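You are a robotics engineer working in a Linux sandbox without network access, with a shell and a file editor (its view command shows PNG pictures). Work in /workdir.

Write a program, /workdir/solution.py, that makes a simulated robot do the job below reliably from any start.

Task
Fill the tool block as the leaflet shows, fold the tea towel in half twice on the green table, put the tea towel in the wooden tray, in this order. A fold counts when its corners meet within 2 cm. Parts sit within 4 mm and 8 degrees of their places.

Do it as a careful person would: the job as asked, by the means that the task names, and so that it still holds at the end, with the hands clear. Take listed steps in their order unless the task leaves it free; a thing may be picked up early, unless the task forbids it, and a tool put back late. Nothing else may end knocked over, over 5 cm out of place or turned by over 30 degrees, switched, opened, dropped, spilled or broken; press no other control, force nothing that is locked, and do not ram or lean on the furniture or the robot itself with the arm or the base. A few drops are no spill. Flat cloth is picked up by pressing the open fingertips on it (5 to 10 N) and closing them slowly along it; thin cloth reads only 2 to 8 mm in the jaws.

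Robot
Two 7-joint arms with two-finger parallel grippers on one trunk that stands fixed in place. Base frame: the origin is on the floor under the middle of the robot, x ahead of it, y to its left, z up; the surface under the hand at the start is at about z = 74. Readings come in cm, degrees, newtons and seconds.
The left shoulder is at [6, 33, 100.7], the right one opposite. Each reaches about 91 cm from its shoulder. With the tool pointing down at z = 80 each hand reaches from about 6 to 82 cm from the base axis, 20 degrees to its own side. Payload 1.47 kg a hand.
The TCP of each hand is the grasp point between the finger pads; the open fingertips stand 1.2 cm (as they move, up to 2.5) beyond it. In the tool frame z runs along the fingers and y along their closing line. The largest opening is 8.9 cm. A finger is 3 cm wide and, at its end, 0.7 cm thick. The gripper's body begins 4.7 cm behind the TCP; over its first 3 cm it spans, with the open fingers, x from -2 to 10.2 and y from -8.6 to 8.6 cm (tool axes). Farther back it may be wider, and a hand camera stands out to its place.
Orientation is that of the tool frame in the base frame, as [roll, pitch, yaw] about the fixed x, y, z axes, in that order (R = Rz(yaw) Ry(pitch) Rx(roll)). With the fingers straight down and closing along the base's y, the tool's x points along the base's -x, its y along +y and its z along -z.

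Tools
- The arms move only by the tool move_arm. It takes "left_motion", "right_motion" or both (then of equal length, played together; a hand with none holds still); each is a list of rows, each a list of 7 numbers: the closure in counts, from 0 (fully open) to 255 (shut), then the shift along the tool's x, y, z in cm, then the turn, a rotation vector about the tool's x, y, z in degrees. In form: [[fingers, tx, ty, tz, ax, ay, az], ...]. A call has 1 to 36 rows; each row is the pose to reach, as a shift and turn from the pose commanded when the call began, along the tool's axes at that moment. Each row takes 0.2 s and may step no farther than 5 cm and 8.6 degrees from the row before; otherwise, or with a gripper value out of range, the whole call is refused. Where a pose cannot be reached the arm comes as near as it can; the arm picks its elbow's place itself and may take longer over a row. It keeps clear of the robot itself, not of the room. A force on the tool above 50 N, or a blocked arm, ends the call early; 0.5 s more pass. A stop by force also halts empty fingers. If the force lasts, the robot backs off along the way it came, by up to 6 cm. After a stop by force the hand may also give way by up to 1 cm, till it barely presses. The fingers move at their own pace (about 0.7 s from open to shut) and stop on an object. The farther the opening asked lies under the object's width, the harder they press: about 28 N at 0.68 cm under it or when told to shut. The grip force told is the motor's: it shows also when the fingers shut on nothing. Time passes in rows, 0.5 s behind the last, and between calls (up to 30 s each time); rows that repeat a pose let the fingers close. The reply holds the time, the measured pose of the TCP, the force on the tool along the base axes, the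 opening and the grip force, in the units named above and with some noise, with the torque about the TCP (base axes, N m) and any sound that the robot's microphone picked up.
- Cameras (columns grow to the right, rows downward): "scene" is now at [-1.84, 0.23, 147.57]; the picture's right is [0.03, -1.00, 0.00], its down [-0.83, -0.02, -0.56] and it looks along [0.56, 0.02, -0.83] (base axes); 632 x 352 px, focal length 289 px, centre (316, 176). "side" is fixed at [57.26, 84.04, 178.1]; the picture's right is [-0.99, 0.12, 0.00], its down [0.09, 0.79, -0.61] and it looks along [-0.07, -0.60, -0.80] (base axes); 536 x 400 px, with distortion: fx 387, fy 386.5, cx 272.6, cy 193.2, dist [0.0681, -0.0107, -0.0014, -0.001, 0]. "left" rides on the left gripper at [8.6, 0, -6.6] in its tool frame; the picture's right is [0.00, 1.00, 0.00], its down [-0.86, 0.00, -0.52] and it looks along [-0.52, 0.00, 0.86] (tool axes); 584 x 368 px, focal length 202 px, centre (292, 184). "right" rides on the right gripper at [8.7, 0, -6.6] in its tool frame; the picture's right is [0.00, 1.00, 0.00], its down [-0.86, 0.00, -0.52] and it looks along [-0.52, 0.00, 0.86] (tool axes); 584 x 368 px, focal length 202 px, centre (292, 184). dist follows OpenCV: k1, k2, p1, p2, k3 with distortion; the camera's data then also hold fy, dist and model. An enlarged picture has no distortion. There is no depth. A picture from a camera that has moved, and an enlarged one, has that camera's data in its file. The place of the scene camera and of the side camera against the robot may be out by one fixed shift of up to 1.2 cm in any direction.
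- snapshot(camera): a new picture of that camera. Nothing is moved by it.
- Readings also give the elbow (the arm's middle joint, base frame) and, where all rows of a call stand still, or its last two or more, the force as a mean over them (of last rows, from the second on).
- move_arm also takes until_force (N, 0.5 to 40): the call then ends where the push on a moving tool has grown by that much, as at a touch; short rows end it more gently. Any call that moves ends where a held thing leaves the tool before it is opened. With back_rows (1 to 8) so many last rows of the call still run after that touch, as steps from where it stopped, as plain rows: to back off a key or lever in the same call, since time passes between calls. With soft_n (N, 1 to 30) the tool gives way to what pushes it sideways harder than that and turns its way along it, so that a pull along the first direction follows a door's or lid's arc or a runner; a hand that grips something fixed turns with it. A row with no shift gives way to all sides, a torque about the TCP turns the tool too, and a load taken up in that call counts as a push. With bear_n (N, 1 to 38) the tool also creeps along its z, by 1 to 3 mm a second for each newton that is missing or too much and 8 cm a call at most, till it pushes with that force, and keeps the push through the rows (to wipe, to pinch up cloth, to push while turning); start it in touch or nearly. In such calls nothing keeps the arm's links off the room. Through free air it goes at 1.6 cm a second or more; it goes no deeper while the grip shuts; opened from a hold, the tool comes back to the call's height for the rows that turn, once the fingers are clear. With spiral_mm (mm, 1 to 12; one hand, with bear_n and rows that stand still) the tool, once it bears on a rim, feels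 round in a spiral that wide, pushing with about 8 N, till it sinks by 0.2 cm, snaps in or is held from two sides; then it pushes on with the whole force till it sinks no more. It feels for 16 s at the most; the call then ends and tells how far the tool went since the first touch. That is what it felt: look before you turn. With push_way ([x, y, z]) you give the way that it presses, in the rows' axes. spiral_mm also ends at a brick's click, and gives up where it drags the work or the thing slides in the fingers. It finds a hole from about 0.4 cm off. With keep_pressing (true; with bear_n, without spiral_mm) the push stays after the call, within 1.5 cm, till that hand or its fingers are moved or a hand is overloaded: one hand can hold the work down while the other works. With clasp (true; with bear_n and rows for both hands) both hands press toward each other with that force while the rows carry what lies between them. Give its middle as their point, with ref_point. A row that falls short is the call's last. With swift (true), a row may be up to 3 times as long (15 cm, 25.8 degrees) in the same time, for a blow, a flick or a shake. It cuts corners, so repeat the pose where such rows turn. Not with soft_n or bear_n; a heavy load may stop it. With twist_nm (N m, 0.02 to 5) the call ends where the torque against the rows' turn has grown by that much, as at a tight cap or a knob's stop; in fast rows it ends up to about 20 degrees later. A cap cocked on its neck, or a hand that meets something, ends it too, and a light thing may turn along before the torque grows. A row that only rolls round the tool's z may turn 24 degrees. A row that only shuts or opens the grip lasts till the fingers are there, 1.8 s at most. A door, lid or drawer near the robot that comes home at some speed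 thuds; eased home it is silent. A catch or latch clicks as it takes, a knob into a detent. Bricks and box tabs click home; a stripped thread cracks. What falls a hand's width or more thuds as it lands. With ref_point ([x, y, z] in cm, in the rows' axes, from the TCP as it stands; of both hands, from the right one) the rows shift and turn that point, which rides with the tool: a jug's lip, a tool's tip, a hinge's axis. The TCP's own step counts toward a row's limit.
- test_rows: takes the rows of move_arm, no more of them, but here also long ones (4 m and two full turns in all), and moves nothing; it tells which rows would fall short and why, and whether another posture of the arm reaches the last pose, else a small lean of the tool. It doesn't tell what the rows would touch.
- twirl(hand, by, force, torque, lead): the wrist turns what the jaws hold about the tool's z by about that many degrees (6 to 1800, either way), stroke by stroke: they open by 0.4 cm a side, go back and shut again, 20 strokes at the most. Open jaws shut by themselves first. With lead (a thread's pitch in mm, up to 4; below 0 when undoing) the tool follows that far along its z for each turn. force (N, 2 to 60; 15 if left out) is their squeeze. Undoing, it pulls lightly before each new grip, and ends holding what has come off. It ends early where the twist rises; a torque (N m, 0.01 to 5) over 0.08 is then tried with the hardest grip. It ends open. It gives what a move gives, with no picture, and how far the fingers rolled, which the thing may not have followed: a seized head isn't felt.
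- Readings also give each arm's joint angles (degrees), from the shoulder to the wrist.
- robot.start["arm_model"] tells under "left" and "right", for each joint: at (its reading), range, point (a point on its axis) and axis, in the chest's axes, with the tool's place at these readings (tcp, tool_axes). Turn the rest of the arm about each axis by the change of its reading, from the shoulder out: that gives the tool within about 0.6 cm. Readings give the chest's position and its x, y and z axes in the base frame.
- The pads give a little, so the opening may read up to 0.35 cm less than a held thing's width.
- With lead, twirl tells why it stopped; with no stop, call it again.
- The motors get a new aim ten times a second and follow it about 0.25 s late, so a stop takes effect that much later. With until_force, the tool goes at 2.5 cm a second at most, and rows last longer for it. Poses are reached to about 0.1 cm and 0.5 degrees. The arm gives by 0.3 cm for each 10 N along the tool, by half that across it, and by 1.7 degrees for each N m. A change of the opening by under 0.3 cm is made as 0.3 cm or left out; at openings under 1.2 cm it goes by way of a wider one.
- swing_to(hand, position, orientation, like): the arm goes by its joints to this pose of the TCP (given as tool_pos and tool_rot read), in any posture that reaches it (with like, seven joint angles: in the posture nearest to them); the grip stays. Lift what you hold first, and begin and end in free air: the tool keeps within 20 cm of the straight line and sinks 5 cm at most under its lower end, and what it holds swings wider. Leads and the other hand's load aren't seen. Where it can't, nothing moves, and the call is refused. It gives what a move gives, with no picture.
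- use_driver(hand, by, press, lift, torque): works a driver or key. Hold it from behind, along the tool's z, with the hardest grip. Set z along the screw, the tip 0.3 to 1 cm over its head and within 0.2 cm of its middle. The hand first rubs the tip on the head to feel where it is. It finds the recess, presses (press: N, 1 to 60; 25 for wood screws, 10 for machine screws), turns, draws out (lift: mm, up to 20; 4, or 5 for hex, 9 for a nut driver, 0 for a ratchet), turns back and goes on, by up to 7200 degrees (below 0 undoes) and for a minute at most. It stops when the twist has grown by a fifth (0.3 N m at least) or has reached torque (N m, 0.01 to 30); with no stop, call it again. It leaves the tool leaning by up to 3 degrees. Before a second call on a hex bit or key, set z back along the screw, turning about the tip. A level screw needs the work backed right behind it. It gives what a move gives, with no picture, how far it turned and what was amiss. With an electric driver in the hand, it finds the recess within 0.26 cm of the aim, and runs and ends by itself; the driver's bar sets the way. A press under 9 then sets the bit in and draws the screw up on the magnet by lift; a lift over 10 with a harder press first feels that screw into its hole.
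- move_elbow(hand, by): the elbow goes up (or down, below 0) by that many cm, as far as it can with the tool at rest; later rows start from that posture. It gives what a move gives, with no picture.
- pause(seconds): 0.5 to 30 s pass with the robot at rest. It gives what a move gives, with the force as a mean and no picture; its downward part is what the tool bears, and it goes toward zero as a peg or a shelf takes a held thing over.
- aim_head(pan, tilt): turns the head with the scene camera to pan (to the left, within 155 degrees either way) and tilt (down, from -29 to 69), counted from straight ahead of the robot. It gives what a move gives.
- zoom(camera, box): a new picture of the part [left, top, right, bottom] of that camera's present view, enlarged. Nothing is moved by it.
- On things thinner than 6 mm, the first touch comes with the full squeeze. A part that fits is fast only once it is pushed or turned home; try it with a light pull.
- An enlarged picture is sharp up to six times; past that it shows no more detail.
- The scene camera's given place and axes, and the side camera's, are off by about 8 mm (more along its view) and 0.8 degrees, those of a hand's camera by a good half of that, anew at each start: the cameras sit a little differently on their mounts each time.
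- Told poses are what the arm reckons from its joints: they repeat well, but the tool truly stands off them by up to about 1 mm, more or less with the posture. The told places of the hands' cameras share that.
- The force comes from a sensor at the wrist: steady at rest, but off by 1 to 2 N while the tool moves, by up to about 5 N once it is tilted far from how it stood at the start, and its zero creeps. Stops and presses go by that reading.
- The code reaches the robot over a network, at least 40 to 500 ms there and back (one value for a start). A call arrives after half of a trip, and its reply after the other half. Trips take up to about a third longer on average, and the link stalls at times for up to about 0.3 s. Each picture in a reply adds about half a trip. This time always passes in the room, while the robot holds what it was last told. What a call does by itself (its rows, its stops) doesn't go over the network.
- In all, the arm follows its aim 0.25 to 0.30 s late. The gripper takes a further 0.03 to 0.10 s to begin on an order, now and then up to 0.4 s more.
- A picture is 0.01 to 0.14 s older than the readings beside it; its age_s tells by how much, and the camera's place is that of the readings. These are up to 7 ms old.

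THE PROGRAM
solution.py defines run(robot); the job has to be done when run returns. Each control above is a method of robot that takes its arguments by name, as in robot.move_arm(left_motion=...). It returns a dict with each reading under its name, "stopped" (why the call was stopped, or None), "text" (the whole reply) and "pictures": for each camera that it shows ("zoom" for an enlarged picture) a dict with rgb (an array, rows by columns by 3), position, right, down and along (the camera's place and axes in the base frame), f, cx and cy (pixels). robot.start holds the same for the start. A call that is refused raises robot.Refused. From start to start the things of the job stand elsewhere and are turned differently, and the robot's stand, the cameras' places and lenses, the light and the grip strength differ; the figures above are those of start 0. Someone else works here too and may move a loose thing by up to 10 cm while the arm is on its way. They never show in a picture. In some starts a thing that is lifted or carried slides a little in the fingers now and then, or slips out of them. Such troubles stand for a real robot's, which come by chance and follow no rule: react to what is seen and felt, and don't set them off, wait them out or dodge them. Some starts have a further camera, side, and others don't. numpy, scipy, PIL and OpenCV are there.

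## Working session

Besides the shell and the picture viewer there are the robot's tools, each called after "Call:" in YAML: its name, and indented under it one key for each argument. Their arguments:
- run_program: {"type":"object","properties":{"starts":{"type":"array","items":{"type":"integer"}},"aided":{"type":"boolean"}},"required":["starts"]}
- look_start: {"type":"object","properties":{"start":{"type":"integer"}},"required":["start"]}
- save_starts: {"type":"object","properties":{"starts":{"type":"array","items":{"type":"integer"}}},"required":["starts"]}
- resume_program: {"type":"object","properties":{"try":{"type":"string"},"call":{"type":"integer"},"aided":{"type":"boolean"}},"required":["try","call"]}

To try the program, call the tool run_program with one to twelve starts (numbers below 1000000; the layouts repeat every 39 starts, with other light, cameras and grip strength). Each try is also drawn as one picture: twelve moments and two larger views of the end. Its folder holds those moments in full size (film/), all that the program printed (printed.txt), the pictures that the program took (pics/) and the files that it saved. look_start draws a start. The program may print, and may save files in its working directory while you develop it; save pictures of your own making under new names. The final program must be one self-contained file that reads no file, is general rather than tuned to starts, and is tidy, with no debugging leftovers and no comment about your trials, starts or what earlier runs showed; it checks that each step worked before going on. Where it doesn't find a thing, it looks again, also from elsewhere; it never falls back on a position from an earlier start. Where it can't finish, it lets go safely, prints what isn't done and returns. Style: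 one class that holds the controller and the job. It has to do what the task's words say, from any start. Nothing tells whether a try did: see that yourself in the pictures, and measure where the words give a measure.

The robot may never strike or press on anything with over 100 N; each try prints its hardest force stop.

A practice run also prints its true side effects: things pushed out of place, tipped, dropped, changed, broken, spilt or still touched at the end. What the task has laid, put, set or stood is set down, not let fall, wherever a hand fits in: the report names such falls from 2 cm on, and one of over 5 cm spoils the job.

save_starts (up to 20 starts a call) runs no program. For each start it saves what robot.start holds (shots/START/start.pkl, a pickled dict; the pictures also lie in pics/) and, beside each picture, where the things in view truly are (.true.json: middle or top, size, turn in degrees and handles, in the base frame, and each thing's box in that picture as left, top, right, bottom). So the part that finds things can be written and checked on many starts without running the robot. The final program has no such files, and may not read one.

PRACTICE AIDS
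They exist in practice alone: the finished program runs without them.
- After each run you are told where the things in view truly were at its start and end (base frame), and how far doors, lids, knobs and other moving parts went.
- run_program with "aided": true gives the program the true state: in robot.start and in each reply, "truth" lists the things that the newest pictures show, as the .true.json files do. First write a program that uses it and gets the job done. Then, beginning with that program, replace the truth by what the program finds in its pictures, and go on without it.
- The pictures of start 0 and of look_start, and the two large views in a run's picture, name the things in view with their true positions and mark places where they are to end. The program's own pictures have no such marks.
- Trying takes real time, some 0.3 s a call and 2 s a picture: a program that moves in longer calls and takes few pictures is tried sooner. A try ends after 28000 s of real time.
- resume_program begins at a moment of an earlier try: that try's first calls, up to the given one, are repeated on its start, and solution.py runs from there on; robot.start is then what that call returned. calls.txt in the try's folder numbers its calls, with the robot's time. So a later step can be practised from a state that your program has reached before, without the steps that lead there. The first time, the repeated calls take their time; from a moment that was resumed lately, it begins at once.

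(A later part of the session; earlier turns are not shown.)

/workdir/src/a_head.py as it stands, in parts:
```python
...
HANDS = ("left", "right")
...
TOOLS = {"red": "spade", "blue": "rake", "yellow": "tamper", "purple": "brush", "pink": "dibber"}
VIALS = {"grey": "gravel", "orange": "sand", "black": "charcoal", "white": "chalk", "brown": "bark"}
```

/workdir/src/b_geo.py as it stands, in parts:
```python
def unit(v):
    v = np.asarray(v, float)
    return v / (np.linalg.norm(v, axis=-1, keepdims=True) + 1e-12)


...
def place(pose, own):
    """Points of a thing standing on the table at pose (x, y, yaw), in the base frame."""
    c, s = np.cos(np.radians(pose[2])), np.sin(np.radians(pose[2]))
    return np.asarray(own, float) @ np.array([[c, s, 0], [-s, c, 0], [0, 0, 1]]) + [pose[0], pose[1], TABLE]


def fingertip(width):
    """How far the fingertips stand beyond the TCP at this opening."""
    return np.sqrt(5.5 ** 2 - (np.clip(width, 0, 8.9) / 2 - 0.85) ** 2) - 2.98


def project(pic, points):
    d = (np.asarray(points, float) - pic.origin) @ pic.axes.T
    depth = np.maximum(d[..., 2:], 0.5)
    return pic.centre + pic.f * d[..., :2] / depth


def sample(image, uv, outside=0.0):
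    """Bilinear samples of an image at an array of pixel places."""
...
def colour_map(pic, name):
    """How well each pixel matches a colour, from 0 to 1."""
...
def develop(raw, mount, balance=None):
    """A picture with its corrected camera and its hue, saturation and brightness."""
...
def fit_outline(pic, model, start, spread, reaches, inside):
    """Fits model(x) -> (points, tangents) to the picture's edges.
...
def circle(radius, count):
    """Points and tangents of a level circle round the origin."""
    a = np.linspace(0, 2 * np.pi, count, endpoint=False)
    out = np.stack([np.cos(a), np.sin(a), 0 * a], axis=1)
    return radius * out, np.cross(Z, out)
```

```bash
cd /workdir; cat > dev/fing.py <<'E'
import pickle,sys
exec(open('src/a_head.py').read()+open('src/b_geo.py').read())
np.set_printoptions(precision=2,suppress=True,linewidth=200)
B=pickle.load(open('dev/bundle.pkl','rb')); rows=[]
for run in ('007_start0','007_start1'):
    log=pickle.load(open(f'runs/{run}/log.pkl','rb')); row=[]
    for l in log:
        if l['tag']=='b1':
            pic=develop(l['pic'],B[run][:6]); v=B[run][6:9]
            for i in range(10):
                p,_=circle(1.15 if i<5 else 1.86,24); uv=project(pic,place(v,p+[(i%5-2)*4.7,2.65 if i<5 else -1.75,4]))
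                print((list(TOOLS)+list(VIALS))[i],np.array([np.median(sample(m.astype('f4'),uv)) for m in(pic.hue,pic.saturation,pic.brightness)]),end=' ')
            uv=project(pic,place(v,[[x,y,4] for x in(-7,-2.3,2.3,7) for y in(.5,4,-4)])); print('wood',np.array([np.median(sample(m.astype('f4'),uv)) for m in(pic.hue,pic.saturation,pic.brightness)]))
        if l['tag'] not in('fz0','fz128'): continue
        pic=develop(l['pic'],B[run][:6]); p,R=l['pose']; w=l['w']; t=fingertip(w)
        im=(255*(l['pic']['rgb'][...,::-1]/255.)**0.6).astype('u1'); S=3
        im=cv2.resize(im,None,fx=S,fy=S,interpolation=cv2.INTER_CUBIC)
        for sg in(-1,1):
            for dy,c in((0,(0,0,255)),(0.6,(255,0,0))):
                P=np.array([[1.6,0,t-4],[1.6,0,t],[-1.6,0,t],[-1.6,0,t-4]])+[0,sg*(w/2+dy),0]
                uv=(project(pic,p+P@R.T)+.5)*S-.5
                cv2.polylines(im,[np.round(uv*16).astype('i4')],False,c,1,cv2.LINE_AA,4)
            uv=(project(pic,p+R@[0,sg*w/2,t-.8])+.5)*S; u,v=uv.astype(int)
            row.append(cv2.getRectSubPix(im,(340,440),(float(u+sg*40),float(v))))
    rows.append(np.hstack(row))
cv2.imwrite('view/a.png',np.vstack(rows))
E
python3 dev/fing.py
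```

```text
red [-11.18   0.83  -0.11] blue [118.79   0.48   0.16] yellow [-77.04   0.82   0.49] purple [55.69  0.6   0.22] pink [22.13  0.39  0.5 ] grey [-46.41   0.08   0.23] orange [-56.8    0.58   0.22] black [-38.37   0.21  -0.57] white [30.61  0.02  0.75] brown [-38.15   0.39  -0.22] wood [-51.18   0.43   0.11]
red [-14.62   0.59  -0.14] blue [114.87   0.36   0.04] yellow [-75.17   0.7    0.33] purple [54.7   0.5   0.14] pink [19.3   0.37  0.51] grey [-52.84   0.07   0.24] orange [-57.36   0.57   0.32] black [-41.48   0.2   -0.46] white [-54.66   0.02   0.87] brown [-42.99   0.44  -0.2 ] wood [-53.36   0.43   0.1 ]
```

View /workdir/view/a.png

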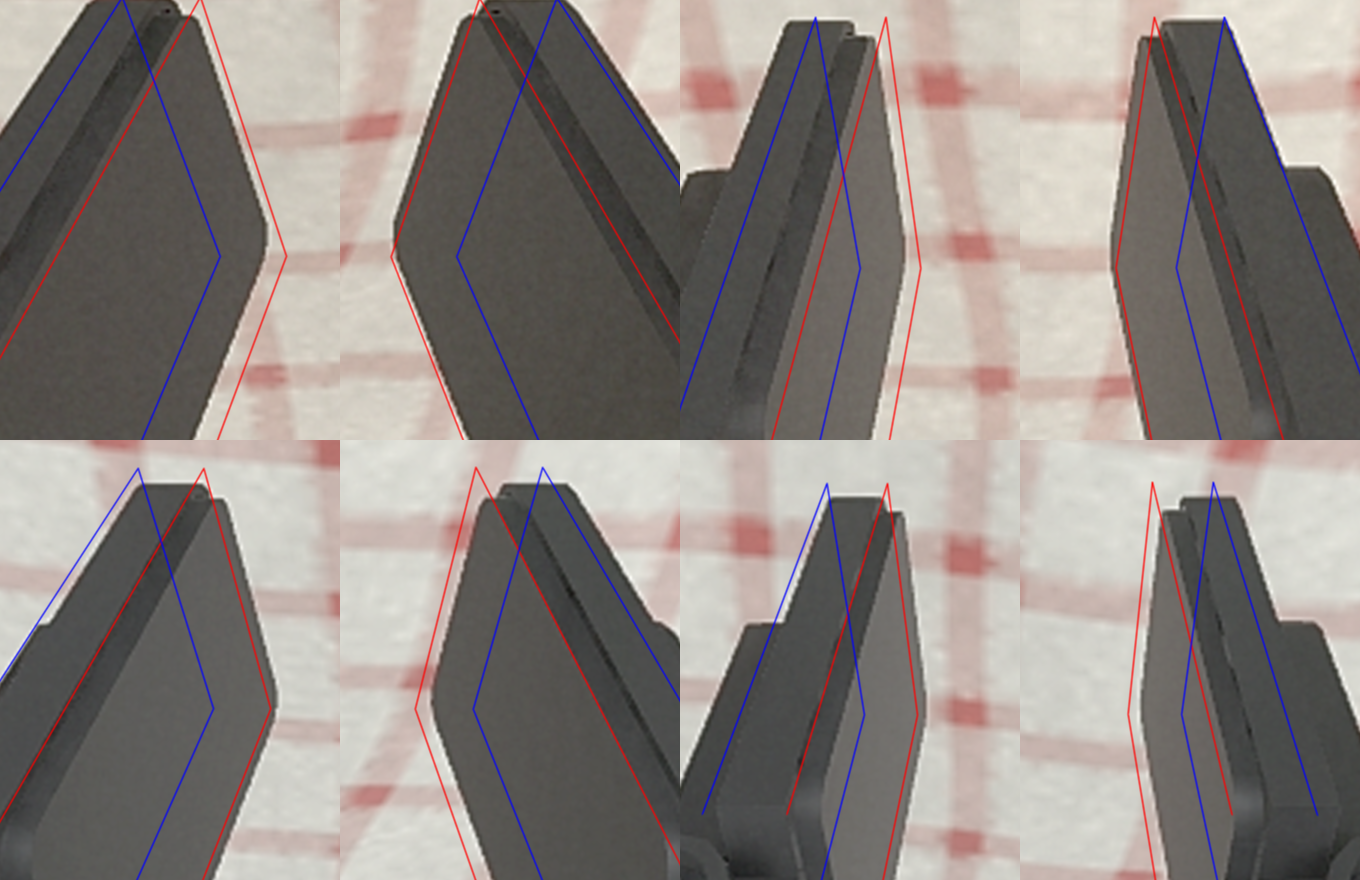

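```bash
cd /workdir; cat > dev/fing2.py <<'E'
import pickle,sys
exec(open('src/a_head.py').read()+open('src/b_geo.py').read())
np.set_printoptions(precision=3,suppress=True,linewidth=200)
def lines(w,g):
    hx,dt,th,cx,dw=g; t=fingertip(w)+dt; P=[];T=[]
    for s in(-1,1):
        for a,b,n in(([1.0,dw,t],[-1.0,dw,t],10),([-hx,dw,t-.6],[-hx,dw,t-2.8],10),([hx+.05,th,t-1.1],[hx+.05,th,t-.5],6),([cx,th-.12,t-.1],[cx,th-.32,t-.1],5)):
            p=(np.linspace(a,b,n)+[0,w/2,0])*[1,s,1]; P.append(p); T.append(np.tile(unit(p[-1]-p[0])*s,(n,1)))
    return np.vstack(P),np.vstack(T)
def cam(raw,pose,m):
    p,R=pose; ax=np.array([raw["right"], raw["down"], raw["along"]])
    return Record(origin=(raw['position']+m[:3]@ax-p)@R,axes=Rotation.from_rotvec(m[3:6],degrees=True).as_matrix()@ax@R,f=raw['f'],centre=np.array([raw['cx'],raw['cy']])-.5)
g0=np.array([1.55,0,.65,1.5,0]); sets=[]
for i in range(40):
    s=pickle.load(open(f'shots/{i}/start.pkl','rb'))
    for h in HANDS: sets.append([(s['pictures'][h],(np.array(s[h+'_tool_pos']),Rotation.from_euler('xyz',s[h+'_tool_rot'],degrees=True).as_matrix()),s[h+'_width'])])
for run in ('007_start0','007_start1'):
    sets.append([(l['pic'],l['pose'],l['w']) for l in pickle.load(open(f'runs/{run}/log.pkl','rb')) if l['tag'] in('fz0','fz128')])
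obs=[];M=[]
for S in sets:
    o=[]; m=None
    for raw,pose,w in S:
        pic=develop(raw,np.zeros(6)); c=cam(raw,pose,np.zeros(6)); pic.origin,pic.axes=c.origin,c.axes
        P,T=lines(w,g0); dark=colour_map(pic,'black')
        uv=project(pic,P); al=unit(project(pic,P+.01*T)-uv); n=np.c_[-al[:,1],al[:,0]]*pic.f/80
        G=np.stack(np.meshgrid(*[np.arange(-1.3,1.31,.13)]*3),-1).reshape(-1,3)
        u=project(pic,P[None]-(G@pic.axes)[:,None]); sc=(sample(dark,u-n)-sample(dark,u+n)).mean(1)
        x0=np.r_[G[sc.argmax()],0,0,0]
        def model(x):
            Rm=pic.axes.T@Rotation.from_rotvec(x[3:],degrees=True).as_matrix()@pic.axes
            return (P-pic.origin-x[:3]@pic.axes)@Rm.T+pic.origin,T
        x,ok=fit_outline(pic,model,x0,np.array([.4,.4,.4,.3,.3,.3]),(.2,.1),lambda uv:sample(dark,uv))
        o.append((raw,pose,w,pic.edges))
    if sc.max()>.6 and ok.mean()>.7: obs.append(o); M.append(x)
    else: print('bad',sc.max(),ok.mean())
M=np.array(M); print(len(M),M.mean(0),M.std(0))
def res1(m,g,o):
    r=[]
    for raw,pose,w,(e,n,ok) in o: r.append((((project(cam(raw,pose,m),lines(w,g)[0])-e)*n).sum(1))[ok]/.4)
    return np.r_[np.concatenate(r),m/np.array([.35,.35,.35,.3,.3,.3])]
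from scipy.sparse import lil_matrix
N=[len(res1(m,g0,o)) for m,o in zip(M,obs)]; sp=lil_matrix((sum(N),5+6*len(M))); k=0
for i,n in enumerate(N): sp[k:k+n,:5]=1; sp[k:k+n,5+6*i:11+6*i]=1; k+=n
o=least_squares(lambda v:np.concatenate([res1(v[5+6*i:11+6*i],v[:5],ob) for i,ob in enumerate(obs)]),np.r_[g0,M.ravel()],jac_sparsity=sp,loss='soft_l1',max_nfev=25,tr_options=dict(atol=1e-10,btol=1e-10))
M=o.x[5:].reshape(-1,6); print(o.x[:5],np.median(abs(o.fun)),M.mean(0),M.std(0)); print(M[[0,2,-2,-1]]); print([v[:6] for v in pickle.load(open('dev/bundle.pkl','rb')).values()])
E
time python3 dev/fing2.py
```

```text
82 [-0.029  0.091  0.098 -0.185 -0.044 -0.063] [0.264 0.285 0.526 0.088 0.132 0.29 ]
[ 1.48  -0.06   0.697  1.537 -0.005] 0.24391622916643968 [-0.018  0.072  0.051 -0.055 -0.002 -0.064] [0.259 0.276 0.523 0.151 0.189 0.302]
[[ 0.09   0.159  0.936  0.157 -0.055 -0.226]
 [-0.002  0.373 -0.807  0.014  0.127  0.04 ]
 [ 0.15   0.212  0.922 -0.064  0.252 -0.358]
 [ 0.001  0.397 -0.868  0.058  0.278  0.013]]
[array([-0.078, -0.016,  0.925,  0.401, -0.349, -0.099]), array([ 0.181,  0.445, -0.817, -0.195,  0.521, -0.046])]
real	0m9.712s
user	0m9.409s
sys	0m0.713s
```

```bash
cd /workdir; cat > dev/v3.py <<'E'
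import pickle,sys
exec(open('src/a_head.py').read()+open('src/b_geo.py').read())
B=pickle.load(open('dev/bundle.pkl','rb')); out=[]
def tile(raw,m,c,S,size):
    pic=develop(raw,m); im=cv2.resize((255*(raw['rgb'][...,::-1]/255.)**0.7).astype('u1'),None,fx=S,fy=S,interpolation=cv2.INTER_CUBIC); o=im.copy()
    for z,r in((6,1.5),(4.6,1.5),(0,1.45)):
        uv=(project(pic,circle(r,40)[0]+[c[0],c[1],c[2]+z])+.5)*S-.5
        for u,v in uv: cv2.circle(o,(int(u+.5),int(v+.5)),1,(0,0,255),-1)
    u,v=(project(pic,np.array(c)+3*Z)+.5)*S
    return cv2.getRectSubPix(o,size,(float(u),float(v)))
l={l['tag']:l for l in pickle.load(open('runs/007_start1/log.pkl','rb'))}
out.append(tile(l['v0z']['pic'],B['007_start1'][:6],[63.2,-1.7,74],2.6,(330,480)))
l={l['tag']:l for l in pickle.load(open('runs/007_start0/log.pkl','rb'))}
out.append(tile(l['v0z']['pic'],B['007_start0'][:6],[64.5,16.8,74],3.4,(330,480)))
l={l['tag']:l for l in pickle.load(open('runs/008_start0/log.pkl','rb'))}
m=np.array([ 0.09,0.159,0.936,0.157,-0.055,-0.226])
out.append(tile(l['bark grip']['pic'],m,[64.5,16.8,74],4.5,(330,480)))
out.append(tile(l['bark pre']['pic'],m,[61.5,42.8,79.1],4.5,(330,480)))
cv2.imwrite('view/a.png',np.hstack(out))
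E
python3 dev/v3.py
```

```text
(no output)
```

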